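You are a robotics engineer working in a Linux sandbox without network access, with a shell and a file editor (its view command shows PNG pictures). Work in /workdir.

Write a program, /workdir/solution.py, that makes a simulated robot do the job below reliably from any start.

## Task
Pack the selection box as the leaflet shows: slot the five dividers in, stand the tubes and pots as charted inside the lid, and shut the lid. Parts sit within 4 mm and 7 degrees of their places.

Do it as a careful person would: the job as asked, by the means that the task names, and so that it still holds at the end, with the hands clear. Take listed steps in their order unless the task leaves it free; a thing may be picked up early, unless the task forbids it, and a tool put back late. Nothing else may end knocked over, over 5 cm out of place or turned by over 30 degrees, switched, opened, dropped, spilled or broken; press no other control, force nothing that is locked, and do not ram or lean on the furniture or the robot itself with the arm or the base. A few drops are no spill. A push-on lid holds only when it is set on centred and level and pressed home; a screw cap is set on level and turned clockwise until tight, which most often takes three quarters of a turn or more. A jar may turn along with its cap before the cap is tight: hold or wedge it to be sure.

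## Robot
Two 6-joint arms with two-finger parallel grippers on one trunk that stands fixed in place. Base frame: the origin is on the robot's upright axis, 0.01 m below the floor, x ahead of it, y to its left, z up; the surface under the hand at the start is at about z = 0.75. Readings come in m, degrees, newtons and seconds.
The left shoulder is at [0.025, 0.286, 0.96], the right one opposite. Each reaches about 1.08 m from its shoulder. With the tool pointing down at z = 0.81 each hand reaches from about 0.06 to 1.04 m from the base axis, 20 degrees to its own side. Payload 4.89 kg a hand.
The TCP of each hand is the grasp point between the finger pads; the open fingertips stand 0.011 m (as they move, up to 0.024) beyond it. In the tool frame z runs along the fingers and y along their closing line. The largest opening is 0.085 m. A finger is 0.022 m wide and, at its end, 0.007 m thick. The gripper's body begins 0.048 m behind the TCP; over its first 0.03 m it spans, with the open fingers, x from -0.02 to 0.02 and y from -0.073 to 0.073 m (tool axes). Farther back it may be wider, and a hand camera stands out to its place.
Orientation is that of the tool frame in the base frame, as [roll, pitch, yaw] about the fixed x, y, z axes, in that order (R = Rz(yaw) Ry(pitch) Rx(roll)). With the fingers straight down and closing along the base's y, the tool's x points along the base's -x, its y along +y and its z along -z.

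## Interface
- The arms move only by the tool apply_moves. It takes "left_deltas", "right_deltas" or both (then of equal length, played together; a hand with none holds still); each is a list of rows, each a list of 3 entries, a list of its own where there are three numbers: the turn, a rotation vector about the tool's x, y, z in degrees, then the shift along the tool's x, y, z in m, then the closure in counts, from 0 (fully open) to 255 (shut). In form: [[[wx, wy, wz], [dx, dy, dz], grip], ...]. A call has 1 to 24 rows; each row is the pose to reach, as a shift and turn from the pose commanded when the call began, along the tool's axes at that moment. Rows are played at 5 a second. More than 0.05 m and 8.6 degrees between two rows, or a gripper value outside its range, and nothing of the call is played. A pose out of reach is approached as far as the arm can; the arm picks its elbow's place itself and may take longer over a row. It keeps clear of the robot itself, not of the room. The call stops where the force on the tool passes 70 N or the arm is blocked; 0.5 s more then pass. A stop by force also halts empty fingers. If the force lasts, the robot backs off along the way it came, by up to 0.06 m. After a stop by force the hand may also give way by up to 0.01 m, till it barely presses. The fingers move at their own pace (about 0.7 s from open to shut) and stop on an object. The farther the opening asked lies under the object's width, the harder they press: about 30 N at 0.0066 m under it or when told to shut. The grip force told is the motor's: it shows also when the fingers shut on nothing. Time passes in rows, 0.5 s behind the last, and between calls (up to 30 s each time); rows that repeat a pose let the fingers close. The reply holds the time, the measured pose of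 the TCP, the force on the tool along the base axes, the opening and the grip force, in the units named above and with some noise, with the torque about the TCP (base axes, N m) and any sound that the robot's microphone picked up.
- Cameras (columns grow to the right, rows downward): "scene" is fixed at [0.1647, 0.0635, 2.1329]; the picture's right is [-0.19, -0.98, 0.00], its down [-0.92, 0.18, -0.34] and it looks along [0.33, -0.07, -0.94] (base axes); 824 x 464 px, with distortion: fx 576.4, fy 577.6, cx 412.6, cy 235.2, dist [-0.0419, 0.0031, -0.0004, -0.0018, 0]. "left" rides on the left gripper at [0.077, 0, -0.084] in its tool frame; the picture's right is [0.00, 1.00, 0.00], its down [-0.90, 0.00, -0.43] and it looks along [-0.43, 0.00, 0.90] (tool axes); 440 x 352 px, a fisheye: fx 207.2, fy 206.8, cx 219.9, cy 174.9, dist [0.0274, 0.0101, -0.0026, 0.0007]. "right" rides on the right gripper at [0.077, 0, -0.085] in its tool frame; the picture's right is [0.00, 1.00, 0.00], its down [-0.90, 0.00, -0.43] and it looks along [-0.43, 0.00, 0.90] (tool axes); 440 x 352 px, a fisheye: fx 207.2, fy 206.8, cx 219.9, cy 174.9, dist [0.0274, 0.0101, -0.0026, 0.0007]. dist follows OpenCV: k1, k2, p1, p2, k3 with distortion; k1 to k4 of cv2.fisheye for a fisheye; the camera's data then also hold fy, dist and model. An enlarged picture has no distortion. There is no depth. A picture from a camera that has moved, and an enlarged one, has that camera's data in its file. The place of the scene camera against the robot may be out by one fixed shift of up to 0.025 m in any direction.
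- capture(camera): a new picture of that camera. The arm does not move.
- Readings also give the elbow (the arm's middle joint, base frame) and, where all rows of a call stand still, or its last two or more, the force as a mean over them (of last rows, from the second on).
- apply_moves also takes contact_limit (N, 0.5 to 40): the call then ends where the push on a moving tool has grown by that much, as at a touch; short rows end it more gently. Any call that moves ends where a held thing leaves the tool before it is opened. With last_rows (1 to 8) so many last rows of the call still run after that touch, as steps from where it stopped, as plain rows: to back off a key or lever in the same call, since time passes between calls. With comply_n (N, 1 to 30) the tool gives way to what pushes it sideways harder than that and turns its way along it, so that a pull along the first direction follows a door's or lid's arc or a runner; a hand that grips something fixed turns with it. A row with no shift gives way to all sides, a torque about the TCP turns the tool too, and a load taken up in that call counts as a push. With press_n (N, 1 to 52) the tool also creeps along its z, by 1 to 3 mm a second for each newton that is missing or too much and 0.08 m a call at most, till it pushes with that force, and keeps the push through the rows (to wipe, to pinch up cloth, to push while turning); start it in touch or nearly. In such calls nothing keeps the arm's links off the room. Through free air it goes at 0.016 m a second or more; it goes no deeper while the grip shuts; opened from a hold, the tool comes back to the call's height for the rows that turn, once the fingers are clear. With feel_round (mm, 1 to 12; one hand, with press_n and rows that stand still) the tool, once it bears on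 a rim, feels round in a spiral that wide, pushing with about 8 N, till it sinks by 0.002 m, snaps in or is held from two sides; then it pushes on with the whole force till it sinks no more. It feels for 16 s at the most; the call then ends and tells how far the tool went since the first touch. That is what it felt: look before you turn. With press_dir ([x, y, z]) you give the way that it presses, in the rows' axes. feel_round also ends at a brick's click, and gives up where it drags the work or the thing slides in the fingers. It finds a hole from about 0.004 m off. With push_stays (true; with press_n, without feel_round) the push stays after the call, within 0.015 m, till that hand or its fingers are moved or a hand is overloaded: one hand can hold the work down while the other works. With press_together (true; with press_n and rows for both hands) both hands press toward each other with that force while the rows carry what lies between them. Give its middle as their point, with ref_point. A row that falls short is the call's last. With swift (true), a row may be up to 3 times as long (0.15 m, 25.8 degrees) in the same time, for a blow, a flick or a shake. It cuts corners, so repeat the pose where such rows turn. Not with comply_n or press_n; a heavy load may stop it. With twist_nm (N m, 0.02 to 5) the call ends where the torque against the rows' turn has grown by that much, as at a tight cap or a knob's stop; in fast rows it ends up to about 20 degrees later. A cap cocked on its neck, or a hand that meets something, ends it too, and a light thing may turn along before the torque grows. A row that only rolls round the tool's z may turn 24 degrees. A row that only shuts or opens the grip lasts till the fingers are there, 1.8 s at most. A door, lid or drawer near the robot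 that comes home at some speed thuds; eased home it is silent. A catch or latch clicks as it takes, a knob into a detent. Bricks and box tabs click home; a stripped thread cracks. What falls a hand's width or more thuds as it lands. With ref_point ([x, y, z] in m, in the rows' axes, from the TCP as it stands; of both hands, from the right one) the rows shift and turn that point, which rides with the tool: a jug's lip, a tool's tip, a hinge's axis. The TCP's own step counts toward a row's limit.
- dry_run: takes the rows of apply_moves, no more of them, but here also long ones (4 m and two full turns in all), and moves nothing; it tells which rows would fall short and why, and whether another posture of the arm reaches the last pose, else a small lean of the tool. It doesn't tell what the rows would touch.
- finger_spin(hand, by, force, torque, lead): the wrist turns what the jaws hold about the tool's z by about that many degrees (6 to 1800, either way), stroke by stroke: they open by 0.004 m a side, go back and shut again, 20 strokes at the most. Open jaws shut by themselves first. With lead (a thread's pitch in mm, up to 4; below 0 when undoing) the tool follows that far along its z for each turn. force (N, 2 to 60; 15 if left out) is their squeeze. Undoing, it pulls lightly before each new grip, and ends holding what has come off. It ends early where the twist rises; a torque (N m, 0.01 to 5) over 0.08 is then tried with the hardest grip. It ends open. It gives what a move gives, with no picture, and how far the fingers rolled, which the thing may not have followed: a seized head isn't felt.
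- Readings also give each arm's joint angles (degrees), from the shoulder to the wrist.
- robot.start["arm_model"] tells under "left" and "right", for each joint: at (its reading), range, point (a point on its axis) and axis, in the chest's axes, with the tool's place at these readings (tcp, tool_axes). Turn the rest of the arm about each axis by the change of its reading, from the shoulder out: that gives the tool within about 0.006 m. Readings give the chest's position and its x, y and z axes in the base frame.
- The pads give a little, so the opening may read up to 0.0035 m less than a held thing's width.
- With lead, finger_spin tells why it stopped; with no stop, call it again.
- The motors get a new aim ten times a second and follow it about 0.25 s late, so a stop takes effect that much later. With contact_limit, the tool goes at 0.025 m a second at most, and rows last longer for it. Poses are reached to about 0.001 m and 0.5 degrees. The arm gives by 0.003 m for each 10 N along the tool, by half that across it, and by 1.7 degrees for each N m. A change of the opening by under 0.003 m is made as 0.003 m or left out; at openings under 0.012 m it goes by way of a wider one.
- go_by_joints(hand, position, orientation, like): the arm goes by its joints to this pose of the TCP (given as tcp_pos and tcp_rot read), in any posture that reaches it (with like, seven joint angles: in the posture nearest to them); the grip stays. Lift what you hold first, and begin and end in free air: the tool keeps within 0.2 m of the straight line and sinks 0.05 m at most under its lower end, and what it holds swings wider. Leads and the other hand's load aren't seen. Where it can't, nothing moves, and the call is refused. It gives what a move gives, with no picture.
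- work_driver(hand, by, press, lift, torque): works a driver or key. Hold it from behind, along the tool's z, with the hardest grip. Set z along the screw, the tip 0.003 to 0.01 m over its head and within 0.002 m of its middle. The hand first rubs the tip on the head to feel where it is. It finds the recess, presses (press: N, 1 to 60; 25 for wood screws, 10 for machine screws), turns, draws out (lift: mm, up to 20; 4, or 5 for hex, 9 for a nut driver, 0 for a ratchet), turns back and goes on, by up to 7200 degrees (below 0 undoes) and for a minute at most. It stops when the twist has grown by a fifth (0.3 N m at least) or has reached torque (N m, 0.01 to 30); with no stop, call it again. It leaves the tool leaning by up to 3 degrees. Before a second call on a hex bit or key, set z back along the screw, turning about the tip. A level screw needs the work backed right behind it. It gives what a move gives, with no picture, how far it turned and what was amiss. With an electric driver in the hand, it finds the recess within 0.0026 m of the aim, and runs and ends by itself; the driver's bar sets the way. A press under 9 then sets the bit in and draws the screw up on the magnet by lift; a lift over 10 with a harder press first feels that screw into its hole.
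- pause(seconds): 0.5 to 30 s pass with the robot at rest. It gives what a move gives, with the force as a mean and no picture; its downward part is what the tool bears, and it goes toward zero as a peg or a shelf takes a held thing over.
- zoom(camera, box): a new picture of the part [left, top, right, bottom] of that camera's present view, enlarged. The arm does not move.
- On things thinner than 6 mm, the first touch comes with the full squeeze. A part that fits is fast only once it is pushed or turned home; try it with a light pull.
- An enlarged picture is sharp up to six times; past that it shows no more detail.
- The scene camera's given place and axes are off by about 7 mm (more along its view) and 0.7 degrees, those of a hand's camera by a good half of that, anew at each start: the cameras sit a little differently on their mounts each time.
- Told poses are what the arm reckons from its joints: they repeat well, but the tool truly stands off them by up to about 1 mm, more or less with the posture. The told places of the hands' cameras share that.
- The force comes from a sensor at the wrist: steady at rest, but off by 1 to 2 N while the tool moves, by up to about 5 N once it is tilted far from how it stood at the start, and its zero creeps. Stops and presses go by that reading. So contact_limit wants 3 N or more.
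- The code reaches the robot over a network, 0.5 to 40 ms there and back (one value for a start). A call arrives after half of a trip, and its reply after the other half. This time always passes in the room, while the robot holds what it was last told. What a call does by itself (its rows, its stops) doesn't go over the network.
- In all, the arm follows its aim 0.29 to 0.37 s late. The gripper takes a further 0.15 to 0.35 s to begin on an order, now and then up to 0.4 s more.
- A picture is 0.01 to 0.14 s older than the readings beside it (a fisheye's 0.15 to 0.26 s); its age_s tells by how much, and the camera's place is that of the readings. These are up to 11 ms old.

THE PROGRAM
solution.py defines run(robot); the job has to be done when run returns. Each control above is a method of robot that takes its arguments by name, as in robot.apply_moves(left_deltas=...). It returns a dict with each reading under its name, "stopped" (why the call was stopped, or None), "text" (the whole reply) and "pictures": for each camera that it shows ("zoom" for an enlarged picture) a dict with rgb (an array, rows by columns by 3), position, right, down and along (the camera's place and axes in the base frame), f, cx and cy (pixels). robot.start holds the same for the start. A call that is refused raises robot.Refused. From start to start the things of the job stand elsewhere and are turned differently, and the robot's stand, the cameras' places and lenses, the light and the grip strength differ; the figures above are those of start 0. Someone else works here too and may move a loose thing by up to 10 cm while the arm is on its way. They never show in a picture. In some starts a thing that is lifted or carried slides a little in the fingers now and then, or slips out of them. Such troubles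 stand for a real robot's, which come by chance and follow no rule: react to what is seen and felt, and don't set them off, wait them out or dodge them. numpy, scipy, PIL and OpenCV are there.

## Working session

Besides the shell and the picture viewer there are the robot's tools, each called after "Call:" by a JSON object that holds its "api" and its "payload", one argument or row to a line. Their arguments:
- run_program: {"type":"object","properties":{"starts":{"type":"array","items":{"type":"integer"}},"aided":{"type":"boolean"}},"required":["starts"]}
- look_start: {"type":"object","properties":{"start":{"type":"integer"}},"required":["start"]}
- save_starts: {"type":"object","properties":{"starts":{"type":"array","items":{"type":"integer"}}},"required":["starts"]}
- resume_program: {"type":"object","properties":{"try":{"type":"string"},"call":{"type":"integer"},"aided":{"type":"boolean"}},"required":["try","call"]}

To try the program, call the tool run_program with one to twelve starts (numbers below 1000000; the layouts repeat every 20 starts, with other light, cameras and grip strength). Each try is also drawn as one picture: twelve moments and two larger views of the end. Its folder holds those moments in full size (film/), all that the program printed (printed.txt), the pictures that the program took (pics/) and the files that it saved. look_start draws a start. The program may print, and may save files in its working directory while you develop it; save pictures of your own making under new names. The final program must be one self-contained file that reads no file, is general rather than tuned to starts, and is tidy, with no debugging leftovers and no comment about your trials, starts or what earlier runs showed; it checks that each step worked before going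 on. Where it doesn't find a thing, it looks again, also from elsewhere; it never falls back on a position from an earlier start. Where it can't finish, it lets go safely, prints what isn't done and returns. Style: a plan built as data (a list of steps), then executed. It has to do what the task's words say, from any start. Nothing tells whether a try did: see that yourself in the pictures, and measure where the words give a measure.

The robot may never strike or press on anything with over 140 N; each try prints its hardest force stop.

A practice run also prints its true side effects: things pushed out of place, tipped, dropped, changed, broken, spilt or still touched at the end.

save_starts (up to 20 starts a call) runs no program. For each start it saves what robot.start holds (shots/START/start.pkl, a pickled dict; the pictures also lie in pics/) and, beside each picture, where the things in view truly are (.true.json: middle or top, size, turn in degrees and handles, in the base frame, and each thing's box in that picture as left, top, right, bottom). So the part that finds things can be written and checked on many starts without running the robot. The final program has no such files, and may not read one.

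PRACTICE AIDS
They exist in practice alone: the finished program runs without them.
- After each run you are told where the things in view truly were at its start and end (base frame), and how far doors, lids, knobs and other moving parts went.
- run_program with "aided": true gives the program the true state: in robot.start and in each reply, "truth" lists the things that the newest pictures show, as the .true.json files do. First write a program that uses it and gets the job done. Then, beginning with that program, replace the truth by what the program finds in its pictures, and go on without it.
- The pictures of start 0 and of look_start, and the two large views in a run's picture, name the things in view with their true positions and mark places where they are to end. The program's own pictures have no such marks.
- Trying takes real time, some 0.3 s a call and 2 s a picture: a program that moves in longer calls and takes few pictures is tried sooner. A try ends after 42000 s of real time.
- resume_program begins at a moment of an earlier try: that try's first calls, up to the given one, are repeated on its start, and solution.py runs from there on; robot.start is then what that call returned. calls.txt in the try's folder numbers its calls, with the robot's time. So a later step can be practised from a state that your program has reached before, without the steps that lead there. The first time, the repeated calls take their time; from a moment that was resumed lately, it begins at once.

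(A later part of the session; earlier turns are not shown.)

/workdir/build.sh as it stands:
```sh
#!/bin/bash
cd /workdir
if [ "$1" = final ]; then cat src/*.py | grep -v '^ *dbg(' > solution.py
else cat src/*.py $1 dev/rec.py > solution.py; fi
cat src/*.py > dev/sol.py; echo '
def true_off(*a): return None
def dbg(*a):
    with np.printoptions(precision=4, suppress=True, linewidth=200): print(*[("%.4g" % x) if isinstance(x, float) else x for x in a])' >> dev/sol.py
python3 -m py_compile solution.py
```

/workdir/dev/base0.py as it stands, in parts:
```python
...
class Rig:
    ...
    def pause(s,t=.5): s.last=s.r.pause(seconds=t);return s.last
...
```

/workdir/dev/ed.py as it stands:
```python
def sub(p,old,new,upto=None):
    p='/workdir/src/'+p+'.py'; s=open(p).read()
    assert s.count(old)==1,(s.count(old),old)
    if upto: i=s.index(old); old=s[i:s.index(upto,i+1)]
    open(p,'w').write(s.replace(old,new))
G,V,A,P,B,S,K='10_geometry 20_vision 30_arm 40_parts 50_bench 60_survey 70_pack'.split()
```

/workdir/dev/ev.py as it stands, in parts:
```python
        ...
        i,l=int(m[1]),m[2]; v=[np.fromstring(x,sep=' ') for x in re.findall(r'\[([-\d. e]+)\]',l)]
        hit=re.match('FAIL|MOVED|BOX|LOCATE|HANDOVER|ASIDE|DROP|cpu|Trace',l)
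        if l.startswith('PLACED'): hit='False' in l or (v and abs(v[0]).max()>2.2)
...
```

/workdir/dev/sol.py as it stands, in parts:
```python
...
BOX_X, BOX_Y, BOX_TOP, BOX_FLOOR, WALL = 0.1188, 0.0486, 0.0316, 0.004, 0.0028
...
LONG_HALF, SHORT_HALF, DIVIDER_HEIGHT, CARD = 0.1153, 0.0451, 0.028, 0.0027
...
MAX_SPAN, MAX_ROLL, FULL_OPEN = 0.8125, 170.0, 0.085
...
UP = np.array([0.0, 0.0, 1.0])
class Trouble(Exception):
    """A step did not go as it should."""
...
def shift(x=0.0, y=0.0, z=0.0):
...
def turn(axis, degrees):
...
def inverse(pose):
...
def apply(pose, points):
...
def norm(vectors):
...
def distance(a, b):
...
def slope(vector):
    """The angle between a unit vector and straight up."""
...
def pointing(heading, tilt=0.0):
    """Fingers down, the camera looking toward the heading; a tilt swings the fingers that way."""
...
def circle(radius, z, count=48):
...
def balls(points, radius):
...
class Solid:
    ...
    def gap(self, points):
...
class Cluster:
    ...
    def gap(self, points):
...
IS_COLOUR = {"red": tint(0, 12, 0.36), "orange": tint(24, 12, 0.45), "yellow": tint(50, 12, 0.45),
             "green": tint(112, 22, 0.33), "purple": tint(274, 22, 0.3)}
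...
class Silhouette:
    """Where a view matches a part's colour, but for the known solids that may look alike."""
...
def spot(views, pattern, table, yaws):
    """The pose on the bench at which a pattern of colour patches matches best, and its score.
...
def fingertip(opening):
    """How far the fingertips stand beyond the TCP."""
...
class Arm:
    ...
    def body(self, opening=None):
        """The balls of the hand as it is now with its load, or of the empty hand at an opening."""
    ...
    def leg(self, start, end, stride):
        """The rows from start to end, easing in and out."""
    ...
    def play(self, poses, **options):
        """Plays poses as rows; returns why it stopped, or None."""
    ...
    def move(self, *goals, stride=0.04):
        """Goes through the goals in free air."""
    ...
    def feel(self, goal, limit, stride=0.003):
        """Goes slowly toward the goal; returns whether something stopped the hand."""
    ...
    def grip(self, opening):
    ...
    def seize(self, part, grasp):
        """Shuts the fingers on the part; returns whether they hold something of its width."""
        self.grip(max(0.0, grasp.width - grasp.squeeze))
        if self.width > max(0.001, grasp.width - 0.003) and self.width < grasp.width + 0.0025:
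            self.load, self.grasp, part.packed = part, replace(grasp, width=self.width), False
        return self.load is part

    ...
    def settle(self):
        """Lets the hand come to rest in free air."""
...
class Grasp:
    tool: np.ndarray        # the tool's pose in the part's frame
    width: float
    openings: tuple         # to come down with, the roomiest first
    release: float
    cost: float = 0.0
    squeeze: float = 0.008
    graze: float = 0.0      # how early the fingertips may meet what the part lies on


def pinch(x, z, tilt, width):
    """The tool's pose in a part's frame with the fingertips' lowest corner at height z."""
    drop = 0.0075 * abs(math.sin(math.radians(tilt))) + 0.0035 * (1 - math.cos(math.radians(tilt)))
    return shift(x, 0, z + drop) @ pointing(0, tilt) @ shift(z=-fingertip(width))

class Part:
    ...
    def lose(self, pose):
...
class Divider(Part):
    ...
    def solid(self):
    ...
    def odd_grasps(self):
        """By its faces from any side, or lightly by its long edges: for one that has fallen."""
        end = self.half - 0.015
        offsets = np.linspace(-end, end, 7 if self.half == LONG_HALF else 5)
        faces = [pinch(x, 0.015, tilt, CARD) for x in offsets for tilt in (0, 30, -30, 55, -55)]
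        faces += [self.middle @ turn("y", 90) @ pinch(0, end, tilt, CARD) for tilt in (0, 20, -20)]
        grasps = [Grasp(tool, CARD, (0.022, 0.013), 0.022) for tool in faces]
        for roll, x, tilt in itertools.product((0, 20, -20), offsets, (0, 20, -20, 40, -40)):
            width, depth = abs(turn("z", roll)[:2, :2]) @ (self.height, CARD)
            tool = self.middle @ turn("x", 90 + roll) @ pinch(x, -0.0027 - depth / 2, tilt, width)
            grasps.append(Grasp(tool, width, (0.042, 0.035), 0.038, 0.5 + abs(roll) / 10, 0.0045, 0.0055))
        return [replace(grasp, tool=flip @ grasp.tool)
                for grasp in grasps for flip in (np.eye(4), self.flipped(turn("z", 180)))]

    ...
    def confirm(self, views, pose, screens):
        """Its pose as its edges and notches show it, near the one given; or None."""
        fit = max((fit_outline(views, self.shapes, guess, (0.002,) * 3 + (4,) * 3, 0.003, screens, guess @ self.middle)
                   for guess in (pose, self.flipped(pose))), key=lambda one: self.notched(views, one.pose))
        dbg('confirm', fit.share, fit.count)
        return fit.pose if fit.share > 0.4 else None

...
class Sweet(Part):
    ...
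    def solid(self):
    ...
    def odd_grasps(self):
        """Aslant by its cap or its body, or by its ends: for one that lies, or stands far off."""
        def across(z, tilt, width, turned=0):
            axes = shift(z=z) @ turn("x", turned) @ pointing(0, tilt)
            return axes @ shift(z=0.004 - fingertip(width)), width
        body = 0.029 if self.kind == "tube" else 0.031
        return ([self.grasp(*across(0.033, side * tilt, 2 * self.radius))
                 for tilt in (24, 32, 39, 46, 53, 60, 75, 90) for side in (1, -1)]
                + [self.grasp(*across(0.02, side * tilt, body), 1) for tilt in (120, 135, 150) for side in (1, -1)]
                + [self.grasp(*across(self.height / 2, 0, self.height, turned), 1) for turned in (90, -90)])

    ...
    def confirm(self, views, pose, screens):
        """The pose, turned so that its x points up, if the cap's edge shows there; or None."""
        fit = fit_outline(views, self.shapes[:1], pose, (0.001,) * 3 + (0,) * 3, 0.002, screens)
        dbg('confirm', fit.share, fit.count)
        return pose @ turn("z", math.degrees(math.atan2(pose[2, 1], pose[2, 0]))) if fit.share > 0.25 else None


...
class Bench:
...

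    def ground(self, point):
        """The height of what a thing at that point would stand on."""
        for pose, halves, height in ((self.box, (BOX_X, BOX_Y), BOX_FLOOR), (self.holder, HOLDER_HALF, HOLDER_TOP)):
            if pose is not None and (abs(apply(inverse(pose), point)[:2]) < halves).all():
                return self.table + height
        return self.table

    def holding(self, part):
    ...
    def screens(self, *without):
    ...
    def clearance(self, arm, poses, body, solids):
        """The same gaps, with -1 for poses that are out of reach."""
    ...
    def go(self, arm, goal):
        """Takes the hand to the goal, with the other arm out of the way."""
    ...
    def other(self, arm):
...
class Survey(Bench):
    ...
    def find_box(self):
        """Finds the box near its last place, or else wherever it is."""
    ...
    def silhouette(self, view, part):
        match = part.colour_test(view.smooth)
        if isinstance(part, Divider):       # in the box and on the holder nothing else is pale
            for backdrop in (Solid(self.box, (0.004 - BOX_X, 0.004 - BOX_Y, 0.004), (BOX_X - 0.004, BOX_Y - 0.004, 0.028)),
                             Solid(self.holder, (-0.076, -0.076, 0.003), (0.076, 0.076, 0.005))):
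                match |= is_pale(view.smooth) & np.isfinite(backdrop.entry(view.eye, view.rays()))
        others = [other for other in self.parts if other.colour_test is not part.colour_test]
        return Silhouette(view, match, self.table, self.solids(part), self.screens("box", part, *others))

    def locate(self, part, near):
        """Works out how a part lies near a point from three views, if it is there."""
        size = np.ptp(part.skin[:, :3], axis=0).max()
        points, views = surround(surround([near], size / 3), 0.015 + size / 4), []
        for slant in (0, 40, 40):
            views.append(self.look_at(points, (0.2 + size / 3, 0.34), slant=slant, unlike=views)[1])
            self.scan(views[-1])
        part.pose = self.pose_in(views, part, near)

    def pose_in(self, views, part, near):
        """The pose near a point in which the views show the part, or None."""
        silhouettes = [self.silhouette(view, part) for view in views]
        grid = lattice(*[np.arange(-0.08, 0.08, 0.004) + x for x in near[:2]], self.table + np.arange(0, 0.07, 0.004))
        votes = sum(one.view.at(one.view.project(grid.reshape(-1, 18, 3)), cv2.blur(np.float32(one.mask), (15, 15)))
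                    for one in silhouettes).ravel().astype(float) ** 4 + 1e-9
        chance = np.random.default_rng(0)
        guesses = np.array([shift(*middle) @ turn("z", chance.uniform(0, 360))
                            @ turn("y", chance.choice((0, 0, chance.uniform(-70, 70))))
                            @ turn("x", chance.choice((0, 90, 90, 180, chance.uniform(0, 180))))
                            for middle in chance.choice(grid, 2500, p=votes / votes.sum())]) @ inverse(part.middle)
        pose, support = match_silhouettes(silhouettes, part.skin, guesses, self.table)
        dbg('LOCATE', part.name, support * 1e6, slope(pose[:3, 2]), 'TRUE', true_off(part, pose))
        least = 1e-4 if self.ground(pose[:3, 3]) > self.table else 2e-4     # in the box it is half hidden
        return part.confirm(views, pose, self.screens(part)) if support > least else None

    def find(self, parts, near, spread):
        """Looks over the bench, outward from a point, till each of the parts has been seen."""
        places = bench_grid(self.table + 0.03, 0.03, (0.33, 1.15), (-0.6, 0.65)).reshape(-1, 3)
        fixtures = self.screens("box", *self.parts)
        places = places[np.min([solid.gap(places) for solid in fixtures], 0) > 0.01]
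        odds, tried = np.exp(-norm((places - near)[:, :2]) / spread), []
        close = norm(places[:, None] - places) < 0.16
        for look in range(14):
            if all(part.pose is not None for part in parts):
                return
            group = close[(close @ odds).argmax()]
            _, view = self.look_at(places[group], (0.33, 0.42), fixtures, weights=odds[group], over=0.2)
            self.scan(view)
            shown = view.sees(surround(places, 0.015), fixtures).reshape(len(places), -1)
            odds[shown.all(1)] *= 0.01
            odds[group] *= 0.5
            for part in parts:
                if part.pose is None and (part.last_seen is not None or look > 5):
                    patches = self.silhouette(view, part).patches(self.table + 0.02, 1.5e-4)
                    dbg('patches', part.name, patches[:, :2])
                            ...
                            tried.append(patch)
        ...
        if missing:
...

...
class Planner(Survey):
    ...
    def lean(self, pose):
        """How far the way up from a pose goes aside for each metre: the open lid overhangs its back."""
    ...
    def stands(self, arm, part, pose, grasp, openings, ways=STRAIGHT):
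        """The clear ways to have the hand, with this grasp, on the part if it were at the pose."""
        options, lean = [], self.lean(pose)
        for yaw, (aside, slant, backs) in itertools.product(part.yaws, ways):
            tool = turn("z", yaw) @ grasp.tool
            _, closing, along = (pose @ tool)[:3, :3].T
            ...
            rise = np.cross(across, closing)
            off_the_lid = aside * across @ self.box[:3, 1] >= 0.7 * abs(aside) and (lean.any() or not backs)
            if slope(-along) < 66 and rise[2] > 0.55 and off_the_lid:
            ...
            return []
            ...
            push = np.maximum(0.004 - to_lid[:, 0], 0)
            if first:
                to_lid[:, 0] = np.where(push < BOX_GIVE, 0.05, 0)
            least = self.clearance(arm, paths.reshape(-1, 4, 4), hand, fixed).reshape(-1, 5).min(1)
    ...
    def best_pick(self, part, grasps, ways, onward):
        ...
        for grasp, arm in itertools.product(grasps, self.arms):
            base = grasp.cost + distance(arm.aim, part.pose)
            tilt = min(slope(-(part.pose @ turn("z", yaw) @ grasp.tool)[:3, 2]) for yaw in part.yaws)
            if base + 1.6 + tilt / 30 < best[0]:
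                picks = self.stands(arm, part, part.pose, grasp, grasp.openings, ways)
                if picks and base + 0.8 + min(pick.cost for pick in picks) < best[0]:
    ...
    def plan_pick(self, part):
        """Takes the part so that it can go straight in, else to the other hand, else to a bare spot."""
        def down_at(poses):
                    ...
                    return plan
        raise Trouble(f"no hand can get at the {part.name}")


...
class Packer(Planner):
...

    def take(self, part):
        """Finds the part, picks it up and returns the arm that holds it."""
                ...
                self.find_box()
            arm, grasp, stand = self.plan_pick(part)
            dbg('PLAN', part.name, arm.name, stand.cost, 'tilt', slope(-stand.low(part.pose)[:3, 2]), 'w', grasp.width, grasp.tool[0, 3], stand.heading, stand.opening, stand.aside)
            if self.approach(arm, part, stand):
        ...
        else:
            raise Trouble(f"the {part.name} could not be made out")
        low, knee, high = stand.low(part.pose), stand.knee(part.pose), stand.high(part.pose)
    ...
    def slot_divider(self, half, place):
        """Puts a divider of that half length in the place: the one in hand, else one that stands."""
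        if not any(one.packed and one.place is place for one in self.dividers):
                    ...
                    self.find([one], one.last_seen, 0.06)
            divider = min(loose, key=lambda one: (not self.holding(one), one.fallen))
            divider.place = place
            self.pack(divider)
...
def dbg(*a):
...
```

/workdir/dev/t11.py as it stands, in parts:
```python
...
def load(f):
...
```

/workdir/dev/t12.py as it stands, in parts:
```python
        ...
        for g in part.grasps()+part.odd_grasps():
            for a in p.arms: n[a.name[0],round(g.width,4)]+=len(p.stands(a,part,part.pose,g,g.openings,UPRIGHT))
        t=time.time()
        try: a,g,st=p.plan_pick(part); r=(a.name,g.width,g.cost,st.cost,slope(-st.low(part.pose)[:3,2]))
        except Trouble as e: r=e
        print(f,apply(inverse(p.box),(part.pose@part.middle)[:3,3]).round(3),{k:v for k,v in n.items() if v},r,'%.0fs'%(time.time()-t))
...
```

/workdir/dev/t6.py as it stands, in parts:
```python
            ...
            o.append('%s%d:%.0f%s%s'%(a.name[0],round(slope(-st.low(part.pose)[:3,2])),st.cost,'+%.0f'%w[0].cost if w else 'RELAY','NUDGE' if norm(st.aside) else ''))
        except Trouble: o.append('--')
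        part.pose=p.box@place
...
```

```bash
cd /workdir && python3 - <<'EOF'
import sys; sys.path.insert(0,'dev')
from ed import *
sub(P,'''what the part lies on
''','''what the part lies on
    askew: float = 0.0      # how far the part leans between the fingers till they shut and right it

    def before_shutting(self):
        pivot = shift(z=fingertip(self.width) - 0.0065)
        return replace(self, tool=self.tool @ pivot @ turn("x", self.askew) @ inverse(pivot))
''')
sub(P,'''        grasps = [Grasp(tool, CARD, (0.022, 0.013), 0.022) for tool in faces]
''','''        grasps = [Grasp(tool, CARD, (0.022, 0.013), 0.022) for tool in faces]
        grasps += [Grasp(pinch(x, 0.015, tilt, CARD), CARD, (0.022,), 0.022, abs(lean) / 10, askew=lean)
                   for x in offsets for tilt in (0, 20, -20) for lean in (20, -20, 42, -42)]
''')
sub(P,'''        body = 0.029 if self.kind == "tube" else 0.031
''','''        by_cap = itertools.product((24, 32, 39, 46, 53, 60, 75, 90), (1, -1))
        by_foot = itertools.product((0.006, 0.018), (100, 120, 135, 150), (1, -1))
        return ([self.grasp(*across(0.033, side * tilt, 2 * self.radius)) for tilt, side in by_cap]
                + [self.grasp(*across(z, side * tilt, self.radius + 0.0135), 1) for z, tilt, side in by_foot]
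''',upto='                + [self.grasp(*across(self.height / 2')
sub(K,'''        options, lean = [], self.lean(pose)
''','''        options, lean = [], self.lean(pose)
        outward = self.box[:3, 1] * (1 if lean.any() else -1)
''')
sub(K,'aside * across @ self.box[:3, 1] >= 0.7','aside * across @ outward >= 0.7')
sub(K,'''            if first:
''','''            if first and lean.any():
''')
sub(K,'''else to a bare spot."""''','''else to a bare spot; None if no hand can."""''')
sub(K,'''        raise Trouble(f"no hand can get at the {part.name}")
''','''        return None

    def plan_drag(self, part):
        """The (arm, pose of its shut fingers on the part, shift) that draws the part toward most room."""
        points, solids = apply(part.pose, part.balls[:, :3]), self.solids(part, "table")
        top, choices = (*points[:, :2].mean(0), points[:, 2].max() + 0.003), []
        for way in circle(0.03, 0, 12):
            gaps = np.min([solid.gap(points + np.array([[way / 2], [way]])) for solid in solids], 0)
            room = -np.exp(-gaps / 0.01).mean()
            for arm, heading, tilt in itertools.product(self.arms, range(0, 360, 45), (0, 25, -25, 45)):
                low = shift(*top) @ pointing(heading, tilt) @ shift(z=-fingertip(0.0))
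                path = [shift(*k * way + z * UP) @ low for k in (0, 1) for z in (0, 0.05)]
                if self.clearance(arm, path, arm.body(0.0), self.solids(part)).min() > 0.002:
                    choices.append((room - abs(tilt) / 2000, (arm, low, way)))
        if not choices:
            raise Trouble(f"no hand can get at the {part.name}")
        return max(choices, key=lambda choice: choice[0])[1]
''')
sub(K,'''            arm, grasp, stand = self.plan_pick(part)
''','''            plan = self.plan_pick(part)
            if plan is None:
                self.drag(part)
                continue
            arm, grasp, stand = plan
''')
sub(K,'could not be made out','could not be got hold of')
sub(K,'''    def take(self, part):''','''    def drag(self, part):
        """Draws a fallen part that no hand can grip a little way with the fingertips."""
        arm, low, way = self.plan_drag(part)
        dbg('DRAG', part.name, arm.name, way)
        arm.opening = 0.0
        self.go(arm, shift(z=0.05) @ low)
        arm.settle()
        arm.feel(shift(z=(part.pose @ part.middle)[2, 3] - low[2, 3] + 0.018) @ low, 4, 0.002)
        arm.play(arm.leg(arm.aim, shift(*way) @ arm.aim, 0.004), press_n=3)
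        arm.settle()
        arm.move(shift(*way + 0.05 * UP) @ low, stride=0.015)
        part.lose(part.pose)
        self.find_box()

    def take(self, part):''')
sub(A,'''        self.grip(max(0.0, grasp.width - grasp.squeeze))
''','''        self.grip(max(0.0, grasp.width - grasp.squeeze))
        if grasp.askew:
            self.move(shift(z=0.01) @ self.aim, stride=0.005)
''')
sub(K,'self.stands(arm, part, part.pose, grasp, grasp.openings, ways)','self.stands(arm, part, part.pose, coming, grasp.openings, ways)')
sub(K,'''            base = grasp.cost + distance(arm.aim, part.pose)
''','''            base, coming = grasp.cost + distance(arm.aim, part.pose), grasp.before_shutting()
''')
sub(K,'turn("z", yaw) @ grasp.tool)[:3, 2]) for yaw in part.yaws)','turn("z", yaw) @ coming.tool)[:3, 2]) for yaw in part.yaws)')
sub(K,'''the one in hand, else one that stands."""''','''the one in hand, else the nearest."""''')
sub(K,'''            divider = min(loose, key=lambda one: (not self.holding(one), one.fallen))
''','''            divider = min(loose, key=lambda one: (not self.holding(one), not self.over_box(one.pose), one.fallen))
''')
sub(K,'''the one in hand, else the nearest."""''','''the one in hand or in the way, else one that stands."""''')
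sub(B,'''    def ground(self, point):''','''    def over_box(self, pose):
        return bool((abs(apply(inverse(self.box), pose[:3, 3])[:2]) < (BOX_X + 0.015, BOX_Y + 0.015)).all())

    def ground(self, point):''')
sub(S,'''        least = 1e-4 if self.ground''','''        if isinstance(part, Sweet):         # turned about its axis so that its x points up
            pose = pose @ turn("z", math.degrees(math.atan2(pose[2, 1], pose[2, 0])))
            if self.over_box(pose):         # half hidden, but with nothing to mistake for it
                return pose if support > 6e-5 else None
        return part.confirm(views, pose, self.screens(part)) if support > 2e-4 else None

''',upto='    def find(self, parts')
sub(P,'''"""The pose, turned so that its x points up, if the cap's''','''"""The pose if the cap's''')
sub(P,'''pose @ turn("z", math.degrees(math.atan2(pose[2, 1], pose[2, 0]))) if fit.share''','pose if fit.share')
sub(S,'''        others = [other for other in self.parts if other.colour_test is not part.colour_test]
''','''        unlike = [other for other in self.parts if other.colour_test is not part.colour_test]
        unlike += ["table", "box"] + ["holder"] * (part.colour_test is not IS_COLOUR["orange"])
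        return Silhouette(view, match, self.table, self.solids(part), self.solids(part, *unlike))

''',upto='    def locate(')
EOF
./build.sh dev/e5.py; sed -i 's/FAIL|MOVED|BOX/FAIL|DRAG|MOVED|BOX/' dev/ev.py; python3 - <<'EOF'
s=open('/workdir/dev/t12.py').read()
s=s.replace("part.pose,g,g.openings","part.pose,g.before_shutting(),g.openings").replace("round(g.width,4)]","float(round(g.width,4)),g.askew]")
s=s.replace("r=(a.name,g.width,g.cost,st.cost,slope(-st.low(part.pose)[:3,2]))","r=(a.name,np.round([g.width,g.askew,st.cost,slope(-st.low(part.pose)[:3,2]),norm(st.aside)],3).tolist())")
s=s.replace("except Trouble as e: r=e","except TypeError as e: r=('drag',p.plan_drag(part)[2]@p.box[:3,:3])")
open('/workdir/dev/t12.py','w').write(s)
s=open('/workdir/dev/t6.py').read().replace("except Trouble:","except TypeError:"); open('/workdir/dev/t6.py','w').write(s)
EOF
python3 dev/t12.py $(cat /tmp/hard)
```

```text
runs/016_start1/locate181.pkl [-0.006 -0.006  0.034] {('l', 0.028, 0.0): 60, ('r', 0.028, 0.0): 74, ('l', 0.0272, 0.0): 15, ('r', 0.0272, 0.0): 14} ('right', [0.028, 0.0, 1.154, 4.145, 0.0]) 1s
runs/016_start1/locate349.pkl [-0.007  0.025  0.023] {} ('drag', array([0.02991392, 0.00227104, 0.        ])) 12s
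runs/016_start2/locate355.pkl [0.026 0.014 0.044] {} ('drag', array([-0.00097728, -0.02998408,  0.        ])) 16s
runs/016_start6/locate86.pkl [-0.004 -0.014  0.015] {('l', 0.0027, 42): 17, ('r', 0.0027, 42): 17, ('l', 0.0027, -42): 17, ('r', 0.0027, -42): 17} ('left', [0.003, 42.0, 1.055, 0.743, 0.0]) 3s
runs/016_start7/locate164.pkl [-0.349 -0.052  0.006] {} ('drag', array([-0.02874339, -0.00859172,  0.        ])) 11s
runs/016_start8/locate108.pkl [0.037 0.023 0.035] {} ('right', [0.028, 0.0, 1.804, 3.261, 0.025]) 7s
runs/016_start8/locate130.pkl [-0.012  0.011  0.027] {('r', 0.0027, 0.0): 2, ('l', 0.0027, 20): 2, ('r', 0.0027, 20): 3, ('l', 0.0027, -20): 2, ('r', 0.0027, -20): 2, ('l', 0.0027, 42): 5, ('r', 0.0027, 42): 5, ('l', 0.0027, -42): 6, ('r', 0.0027, -42): 4, ('l', 0.0272, 0.0): 4, ('r', 0.0272, 0.0): 4} ('right', [0.003, 20.0, 3.948, 39.848, 0.0]) 9s
```

```bash
cd /workdir && python3 - <<'EOF'
import sys; sys.path.insert(0,'dev')
from ed import *
sub(P,'(0.006, 0.018), (100','(0.003, 0.016), (100')
sub(S,'guesses, self.table)','guesses, self.table + BOX_FLOOR * self.over_box(near))')
sub(B,'''    def over_box(self, pose):''','''    def over_box(self, point):
        return bool((abs(apply(inverse(self.box), point)[:2]) < (BOX_X + 0.005, BOX_Y + 0.005)).all())

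''',upto='    def ground(')
sub(S,'self.over_box(pose):         #','self.over_box(near):         #')
sub(K,'self.over_box(one.pose)','self.over_box((one.pose @ one.middle)[:3, 3])')
EOF
./build.sh dev/e5.py; rm /tmp/pose_*start1_locate349*; python3 dev/t12.py runs/016_start1/locate{349,419,477}.pkl runs/016_start2/locate355.pkl runs/013_start111/locate287.pkl runs/013_start119/locate187.pkl
```

```text
runs/016_start1/locate349.pkl [-0.003  0.024  0.026] {('l', 0.028, 0.0): 61, ('r', 0.028, 0.0): 59} ('right', [0.028, 0.0, 4.555, 58.511, 0.0]) 7s
runs/016_start1/locate419.pkl [-0.006  0.025  0.027] {('l', 0.028, 0.0): 64, ('r', 0.028, 0.0): 51} ('right', [0.028, 0.0, 5.462, 48.506, 0.0]) 7s
runs/016_start1/locate477.pkl [-0.004  0.025  0.026] {('l', 0.028, 0.0): 53, ('r', 0.028, 0.0): 48} ('left', [0.028, 0.0, 5.491, 59.815, 0.0]) 7s
runs/016_start2/locate355.pkl [0.026 0.014 0.044] {} ('drag', array([-0.00097728, -0.02998408,  0.        ])) 16s
runs/013_start111/locate287.pkl [0.271 0.123 0.023] {('l', 0.028, 0.0): 120, ('r', 0.028, 0.0): 342} ('right', [0.028, 0.0, 2.443, 46.684, 0.0]) 6s
runs/013_start119/locate187.pkl [-0.019  0.145  0.014] {('l', 0.028, 0.0): 42, ('r', 0.028, 0.0): 48, ('r', 0.044, 0.0): 18} ('right', [0.028, 0.0, 1.919, 10.523, 0.0]) 7s
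```

```bash
cd /workdir && cat > dev/mkresume.py <<'EOF'
# usage: mkresume.py RUN:CALL ... -> dev/e6.py, which restores the packer's state for whichever moment is resumed
import sys,pickle,base64,numpy as np
out=[]
for a in sys.argv[1:]:
    d,c=a.split(':'); c=int(c); d='runs/'+d; S=pickle.load(open(d+'/snap.pkl','rb')); L=pickle.load(open(d+'/rec.pkl','rb'))
    ks=[k for k in S if k<=c]; g=dict(S[ks[-1]]); g.pop('screen')
    g['cams']={S[k]['arm']:(S[k]['gains'],S[k]['mount']) for k in S}
    full=[S[k] for k in ks if all(p is not None for p in S[k]['poses'])][0]; g['landmarks']=np.array([p[:2,3] for p in full['poses']]+[full['box'][:2,3]])
    import glob; loc=sorted((int(f.split('locate')[1][:-4]),f) for f in glob.glob(d+'/locate*.pkl')); loc=[f for n,f in loc if n<=c]
    g['near']=pickle.load(open(loc[-1],'rb'))['near'] if loc else g['box'][:3,3]
    j=c
    while 'left_tcp_pos' not in L[j][2]: j-=1
    g['key']=np.r_[L[j][2]['left_tcp_pos'],L[j][2]['right_tcp_pos']]; out.append(g)
open('dev/e6.py','w').write('''

import pickle as _pk, base64 as _b64
_STATES = _pk.loads(_b64.b64decode(%r))
_mp = make_plan
def make_plan(p):
    plan = _mp(p)[7:]
    g = min(_STATES, key=lambda g: norm(g['key'] - np.r_[p.arms[0].pose[:3, 3], p.arms[1].pose[:3, 3]]))
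    p.box, p.holder, p.leaflet, p.table, p.landmarks = g['box'], g['holder'], g['leaflet'], g['table'], g['landmarks']
    for a in p.arms:
        a.gains, a.mount = g['cams'][a.name]; a.opening = min(a.width, FULL_OPEN)
    for x, a, b, c in zip(p.parts, g['poses'], g['packed'], g['places']):
        x.pose, x.packed, x.place = a, b, c
        if a is None: x.last_seen = g['near']
        for s in plan[:5]:
            if c is not None and np.allclose(s.arguments[1], c): x.place = s.arguments[1]
    for i in range(5):
        p.chart[1, i - 2] = ('tube', 'green purple red orange yellow'.split()[i]); p.chart[-1, i - 2] = ('pot', list(IS_COLOUR)[i])
    return plan
_r0 = run
def run(robot):
    st = dict(robot.pause(seconds=0.5)); st['pictures'] = {c: robot.capture(camera=c)['pictures'][c] for c in ('left', 'right')}
    robot.start = st
    _r0(robot)
print = lambda *a, _p=print: _p(a[0][:150] if 'Not done' in a[0] else a[0])
''' % base64.b64encode(pickle.dumps(out)).decode())
EOF
python3 dev/mkresume.py 016_start1:349 016_start2:355 016_start6:86 016_start7:249 016_start8:108 && ./build.sh dev/e6.py; sed -n '86,88p' runs/016_start6/calls.txt | cut -c1-100; python3 -c "
import pickle; S=pickle.load(open('/workdir/runs/016_start7/snap.pkl','rb')); k=max(S); print(k,S[k]['packed'][:5],S[k]['caller'])"
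```

```text
86 150.8 s zoom
87 177.0 s apply_moves
246 [True, False, True, True, False] ['put_in', 'pack']
```

```bash
cd /workdir && sed -i "s/^        if a is None: x.last_seen = g\['near'\]/&\n        elif c is not None and distance(a, p.box @ c) < 0.002: x.packed = True/" dev/mkresume.py && python3 dev/mkresume.py 016_start1:349 016_start2:355 016_start6:86 016_start7:249 016_start8:108 && echo '
_mp2 = make_plan
def make_plan(p):
    plan = _mp2(p); n = sum(x.packed for x in p.parts); return plan[:n + 1]' >> dev/e6.py && ./build.sh dev/e6.py
```

```text
(no output)
```

Call:
{"api": "resume_program", "payload": {
  "try": "016_start6",
  "call": 86,
  "aided": true
}}

```text
start 6: the program ran to its end; ended at 231 s after 36 calls; force stops 0; side effects: none; picture: runs/017_start6/film.png
truly, at the start (base frame, m): selection box middle [0.622, 0.041, 0.762], turned 95.0 degrees; long divider middle [0.709, 0.317, 0.768], turned -88.0 degrees; short divider middle [0.615, 0.375, 0.768], turned 2.0 degrees; short divider middle [0.616, 0.334, 0.768], turned 2.0 degrees; short divider middle [0.618, 0.293, 0.768], turned 2.0 degrees; short divider middle [0.619, 0.252, 0.768], turned 2.0 degrees; green straw tube middle [0.759, 0.082, 0.768], turned 18.0 degrees; purple straw tube middle [0.664, -0.223, 0.768], turned -103.0 degrees; red straw tube middle [0.84, 0.027, 0.768], turned 32.0 degrees; orange straw tube middle [0.73, -0.294, 0.768], turned -142.0 degrees; yellow straw tube middle [0.663, -0.298, 0.768], turned 111.0 degrees; red sherbet pot middle [0.832, -0.27, 0.768], turned -103.0 degrees; orange sherbet pot middle [0.556, -0.22, 0.768], turned 64.0 degrees; yellow sherbet pot middle [0.725, -0.078, 0.768], turned -14.0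 degrees; green sherbet pot middle [0.771, -0.137, 0.768], turned -117.0 degrees; purple sherbet pot middle [0.462, -0.046, 0.768], turned -176.0 degrees
truly, at the end (base frame, m): selection box middle [0.619, 0.041, 0.762], turned 94.0 degrees; long divider middle [0.619, -0.143, 0.748], turned -4.0 degrees; short divider middle [0.615, 0.375, 0.768], turned 2.0 degrees; short divider middle [0.616, 0.334, 0.768], turned 2.0 degrees; short divider middle [0.618, 0.293, 0.768], turned 2.0 degrees; short divider middle [0.619, 0.252, 0.768], turned 2.0 degrees; green straw tube middle [0.759, 0.082, 0.768], turned 18.0 degrees; purple straw tube middle [0.664, -0.223, 0.768], turned -103.0 degrees; red straw tube middle [0.84, 0.027, 0.768], turned 32.0 degrees; orange straw tube middle [0.73, -0.294, 0.768], turned -142.0 degrees; yellow straw tube middle [0.663, -0.298, 0.768], turned 111.0 degrees; red sherbet pot middle [0.832, -0.27, 0.768], turned -103.0 degrees; orange sherbet pot middle [0.556, -0.22, 0.768], turned 64.0 degrees; yellow sherbet pot middle [0.725, -0.078, 0.768], turned -14.0 degrees; green sherbet pot middle [0.771, -0.137, 0.768], turned -117.0 degrees; purple sherbet pot middle [0.462, -0.046, 0.768], turned -176.0 degrees
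slot in the long divider: no clear way for the left hand
slot in the long divider: no clear way for the left hand
slot in the long divider: no clear way for the left hand
slot in the long divider: no clear way for the left hand
Not done: slot in the long divider
```

Call:
{"api": "resume_program", "payload": {
  "try": "016_start7",
  "call": 249,
  "aided": true
}}

```text
start 7: the program ran to its end; ended at 1187 s after 300 calls; force stops 0; side effects: none; picture: runs/018_start7/film.png
truly, at the start (base frame, m): selection box middle [0.741, 0.078, 0.754], turned -76.0 degrees; long divider middle [0.734, 0.396, 0.76], turned -48.0 degrees; short divider middle [0.625, 0.38, 0.76], turned 42.0 degrees; short divider middle [0.653, 0.349, 0.76], turned 42.0 degrees; short divider middle [0.68, 0.319, 0.76], turned 42.0 degrees; short divider middle [0.708, 0.289, 0.76], turned 42.0 degrees; green straw tube middle [0.739, -0.255, 0.76], turned -80.0 degrees; purple straw tube middle [0.968, 0.051, 0.76], turned -138.0 degrees; red straw tube middle [0.812, -0.184, 0.76], turned -161.0 degrees; orange straw tube middle [0.718, -0.102, 0.76], turned 133.0 degrees; yellow straw tube middle [0.916, -0.039, 0.76], turned 127.0 degrees; red sherbet pot middle [0.66, -0.097, 0.76], turned -88.0 degrees; orange sherbet pot middle [0.871, 0.057, 0.76], turned 27.0 degrees; yellow sherbet pot middle [1.016, -0.083, 0.76], turned -92.0 degrees; green sherbet pot middle [0.636, 0.072, 0.76], turned 79.0 degrees; purple sherbet pot middle [0.856, -0.133, 0.76], turned 79.0 degrees
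truly, at the end (base frame, m): selection box middle [0.742, 0.078, 0.754], turned -77.0 degrees; long divider middle [0.742, 0.077, 0.756], turned -77.0 degrees; short divider middle [0.609, 0.409, 0.744], turned 42.0 degrees; short divider middle [0.725, 0.146, 0.756], turned 13.0 degrees; short divider middle [0.736, 0.1, 0.756], turned 14.0 degrees; short divider middle [0.747, 0.054, 0.756], turned 14.0 degrees; green straw tube middle [0.739, -0.255, 0.76], turned -80.0 degrees; purple straw tube middle [0.968, 0.051, 0.76], turned -138.0 degrees; red straw tube middle [0.812, -0.184, 0.76], turned -161.0 degrees; orange straw tube middle [0.718, -0.102, 0.76], turned 133.0 degrees; yellow straw tube middle [0.916, -0.039, 0.76], turned 127.0 degrees; red sherbet pot middle [0.66, -0.097, 0.76], turned -88.0 degrees; yellow sherbet pot middle [1.016, -0.083, 0.76], turned -92.0 degrees; green sherbet pot middle [0.636, 0.072, 0.76], turned 79.0 degrees; purple sherbet pot middle [0.856, -0.133, 0.76], turned 79.0 degrees; teal t-shirt middle [0.542, 0.755, 0.741], its own corners (two of the hem, then the upper outer ends) [[0.338, 0.512, 0.74], [0.244, 0.865, 0.741], [0.595, 1.053, 0.741], [0.736, 0.522, 0.741]], the middle of its top edge [0.759, 0.813, 0.74], 100% lying open
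slot in short divider 4: the short divider could not be got hold of
slot in short divider 4: the short divider could not be got hold of
slot in short divider 4: the short divider could not be got hold of
slot in short divider 4: the fingers missed the short divider
Not done: slot in short divider 4
```

Call:
{"api": "resume_program", "payload": {
  "try": "016_start1",
  "call": 349,
  "aided": true
}}

```text
start 1: the program ran to its end; ended at 1049 s after 207 calls; force stops 0; side effects: none; picture: runs/019_start1/film.png
truly, at the start (base frame, m): selection box middle [0.779, -0.068, 0.765], turned -94.0 degrees; long divider middle [0.821, 0.214, 0.771], turned -84.0 degrees; short divider middle [0.723, 0.266, 0.771], turned 6.0 degrees; short divider middle [0.727, 0.226, 0.771], turned 6.0 degrees; short divider middle [0.731, 0.185, 0.771], turned 6.0 degrees; short divider middle [0.735, 0.144, 0.771], turned 6.0 degrees; green straw tube middle [0.845, -0.368, 0.771], turned -123.0 degrees; purple straw tube middle [0.649, -0.255, 0.771], turned 81.0 degrees; red straw tube middle [0.844, -0.258, 0.771], turned -89.0 degrees; orange straw tube middle [0.608, -0.327, 0.771], turned -92.0 degrees; yellow straw tube middle [0.924, -0.097, 0.771], turned 116.0 degrees; red sherbet pot middle [0.953, -0.163, 0.77], turned -124.0 degrees; orange sherbet pot middle [0.895, 0.095, 0.77], turned -71.0 degrees; yellow sherbet pot middle [0.992, -0.305, 0.77], turned -71.0 degrees; purple sherbet pot middle [0.653, -0.004, 0.77], turned -83.0 degrees; divider holder middle [0.759, 0.208, 0.757], turned -84.0 degrees
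truly, at the end (base frame, m): selection box middle [0.781, -0.068, 0.765], turned -94.0 degrees; long divider middle [0.782, -0.068, 0.767], turned -94.0 degrees; short divider middle [0.787, 0.002, 0.767], turned -4.0 degrees; short divider middle [0.783, -0.045, 0.767], turned -4.0 degrees; short divider middle [0.78, -0.092, 0.767], turned -4.0 degrees; short divider middle [0.776, -0.138, 0.767], turned 176.0 degrees; green straw tube middle [0.811, 0.024, 0.775], turned -114.0 degrees; purple straw tube middle [0.808, -0.024, 0.775], turned 65.0 degrees; red straw tube middle [0.805, -0.07, 0.775], turned 58.0 degrees; orange straw tube middle [0.609, -0.326, 0.771], turned -92.0 degrees; yellow straw tube middle [0.924, -0.097, 0.771], turned 116.0 degrees; red sherbet pot middle [0.953, -0.163, 0.77], turned -124.0 degrees; orange sherbet pot middle [0.895, 0.095, 0.77], turned -71.0 degrees; yellow sherbet pot middle [0.992, -0.305, 0.77], turned -71.0 degrees; green sherbet pot middle [0.884, 0.014, 0.77], turned -96.0 degrees; purple sherbet pot middle [0.653, -0.004, 0.77], turned -83.0 degrees
truly, parts that move: selection box lid turns from 0 (shut) to 112 (open) degrees: 112 at the start, 112 to 113.5 on the way, 113.5 at the end
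fill cell 3 of the back row: the fingers missed the red tube
fill cell 3 of the back row: not to be seen: red tube
The box is packed and shut.
```

Call:
{"api": "resume_program", "payload": {
  "try": "016_start2",
  "call": 355,
  "aided": true
}}

```text
start 2: the program ran to its end; ended at 776 s after 76 calls; force stops 0; side effects: none; picture: runs/020_start2/film.png
truly, at the start (base frame, m): selection box middle [0.653, 0.06, 0.761], turned -79.0 degrees; long divider middle [0.547, 0.343, 0.767], turned -53.0 degrees; short divider middle [0.436, 0.336, 0.767], turned 37.0 degrees; short divider middle [0.461, 0.304, 0.767], turned 37.0 degrees; short divider middle [0.486, 0.271, 0.767], turned 37.0 degrees; short divider middle [0.511, 0.239, 0.767], turned 37.0 degrees; green straw tube middle [0.51, -0.242, 0.767], turned -156.0 degrees; purple straw tube middle [0.767, -0.154, 0.767], turned 12.0 degrees; red straw tube middle [0.685, -0.105, 0.767], turned 90.0 degrees; orange straw tube middle [0.644, -0.212, 0.767], turned 16.0 degrees; yellow straw tube middle [0.723, -0.258, 0.767], turned -147.0 degrees; red sherbet pot middle [0.546, -0.176, 0.766], turned -127.0 degrees; yellow sherbet pot middle [0.897, -0.176, 0.766], turned 119.0 degrees; green sherbet pot middle [0.796, -0.21, 0.766], turned 39.0 degrees; purple sherbet pot middle [0.943, -0.229, 0.766], turned -27.0 degrees; selection box lid middle [0.735, 0.076, 0.814], turned to 113.4 degrees (shut 0.0, open 112.0)
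truly, at the end (base frame, m): selection box middle [0.626, 0.071, 0.761], turned -88.0 degrees; long divider middle [0.625, 0.071, 0.763], turned -88.0 degrees; short divider middle [0.623, 0.141, 0.763], turned 2.0 degrees; short divider middle [0.624, 0.094, 0.763], turned 2.0 degrees; short divider middle [0.626, 0.047, 0.763], turned 2.0 degrees; short divider middle [0.628, 0.0, 0.763], turned 2.0 degrees; green straw tube middle [0.644, 0.166, 0.771], turned -169.0 degrees; purple straw tube middle [0.647, 0.119, 0.771], turned 14.0 degrees; red straw tube middle [0.647, 0.074, 0.771], turned 75.0 degrees; orange straw tube middle [0.642, 0.016, 0.771], turned 10.0 degrees; yellow straw tube middle [0.652, -0.022, 0.771], turned -159.0 degrees; red sherbet pot middle [0.599, 0.165, 0.77], turned -141.0 degrees; orange sherbet pot middle [0.6, 0.117, 0.77], turned -76.0 degrees; yellow sherbet pot middle [0.897, -0.176, 0.766], turned 119.0 degrees; green sherbet pot middle [0.796, -0.21, 0.766], turned 39.0 degrees; purple sherbet pot middle [0.943, -0.229, 0.766], turned -27.0 degrees
truly, parts that move: selection box lid turns from 0 (shut) to 112 (open) degrees: 113.4 at the start, 113.4 to 118.7 on the way, 117.2 at the end
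The box is packed and shut.
```

Call:
{"api": "resume_program", "payload": {
  "try": "016_start8",
  "call": 108,
  "aided": true
}}

```text
start 8: the program ran to its end; ended at 305 s after 59 calls; force stops 0; side effects: none; picture: runs/021_start8/film.png
truly, at the start (base frame, m): selection box middle [0.715, 0.085, 0.749], turned 53.0 degrees; long divider middle [0.896, 0.349, 0.755], turned -104.0 degrees; short divider middle [0.821, 0.431, 0.755], turned -14.0 degrees; short divider middle [0.812, 0.391, 0.755], turned -14.0 degrees; short divider middle [0.802, 0.351, 0.755], turned -14.0 degrees; short divider middle [0.793, 0.311, 0.755], turned -14.0 degrees; green straw tube middle [0.697, -0.139, 0.755], turned -140.0 degrees; purple straw tube middle [0.978, -0.187, 0.755], turned 177.0 degrees; red straw tube middle [0.977, -0.239, 0.755], turned 177.0 degrees; orange straw tube middle [0.755, -0.159, 0.755], turned 20.0 degrees; yellow straw tube middle [0.783, -0.214, 0.755], turned -104.0 degrees; red sherbet pot middle [0.589, -0.1, 0.754], turned -173.0 degrees; orange sherbet pot middle [0.602, -0.243, 0.754], turned -124.0 degrees; yellow sherbet pot middle [0.859, -0.154, 0.754], turned 170.0 degrees; green sherbet pot middle [0.89, -0.09, 0.754], turned -33.0 degrees; purple sherbet pot middle [0.865, -0.007, 0.754], turned -105.0 degrees
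truly, at the end (base frame, m): selection box middle [0.719, 0.076, 0.749], turned 50.0 degrees; long divider middle [0.719, 0.076, 0.751], turned -130.0 degrees; short divider middle [0.674, 0.022, 0.751], turned 140.0 degrees; short divider middle [0.812, 0.391, 0.755], turned -14.0 degrees; short divider middle [0.802, 0.351, 0.755], turned -14.0 degrees; short divider middle [0.793, 0.311, 0.755], turned -14.0 degrees; green straw tube middle [0.697, -0.139, 0.755], turned -140.0 degrees; purple straw tube middle [0.978, -0.187, 0.755], turned 177.0 degrees; red straw tube middle [0.977, -0.239, 0.755], turned 177.0 degrees; orange straw tube middle [0.755, -0.159, 0.755], turned 20.0 degrees; yellow straw tube middle [0.783, -0.214, 0.755], turned -104.0 degrees; red sherbet pot middle [0.589, -0.1, 0.754], turned -173.0 degrees; orange sherbet pot middle [0.602, -0.243, 0.754], turned -124.0 degrees; yellow sherbet pot middle [0.859, -0.154, 0.754], turned 170.0 degrees; green sherbet pot middle [0.89, -0.09, 0.754], turned -33.0 degrees; purple sherbet pot middle [0.865, -0.007, 0.754], turned -105.0 degrees
The box is packed and shut.
```

```bash
cd /workdir && ls && ls runs | tail -30 && wc -l src/* && cat build.sh
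```

```text
__pycache__
build.sh
dev
last.sh
mont.py
ms.py
pics
runs
shots
solution.py
src
start0
tr.py
truth.py
013_start117
013_start118
013_start119
014_start101
014_start103
014_start106
014_start107
014_start108
014_start110
014_start111
014_start114
014_start118
014_start119
015_start0
015_start12
015_start2
015_start4
015_start5
015_start9
016_start1
016_start2
016_start3
016_start6
016_start7
016_start8
017_start6
018_start7
019_start1
020_start2
021_start8
   171 src/10_geometry.py
   327 src/20_vision.py
   188 src/30_arm.py
   198 src/40_parts.py
   199 src/50_bench.py
   267 src/60_survey.py
   601 src/70_pack.py
  1951 total
#!/bin/bash
cd /workdir
if [ "$1" = final ]; then cat src/*.py | grep -v '^ *dbg(' > solution.py
else cat src/*.py $1 dev/rec.py > solution.py; fi
cat src/*.py > dev/sol.py; echo '
def true_off(*a): return None
def dbg(*a):
    with np.printoptions(precision=4, suppress=True, linewidth=200): print(*[("%.4g" % x) if isinstance(x, float) else x for x in a])' >> dev/sol.py
python3 -m py_compile solution.py
```

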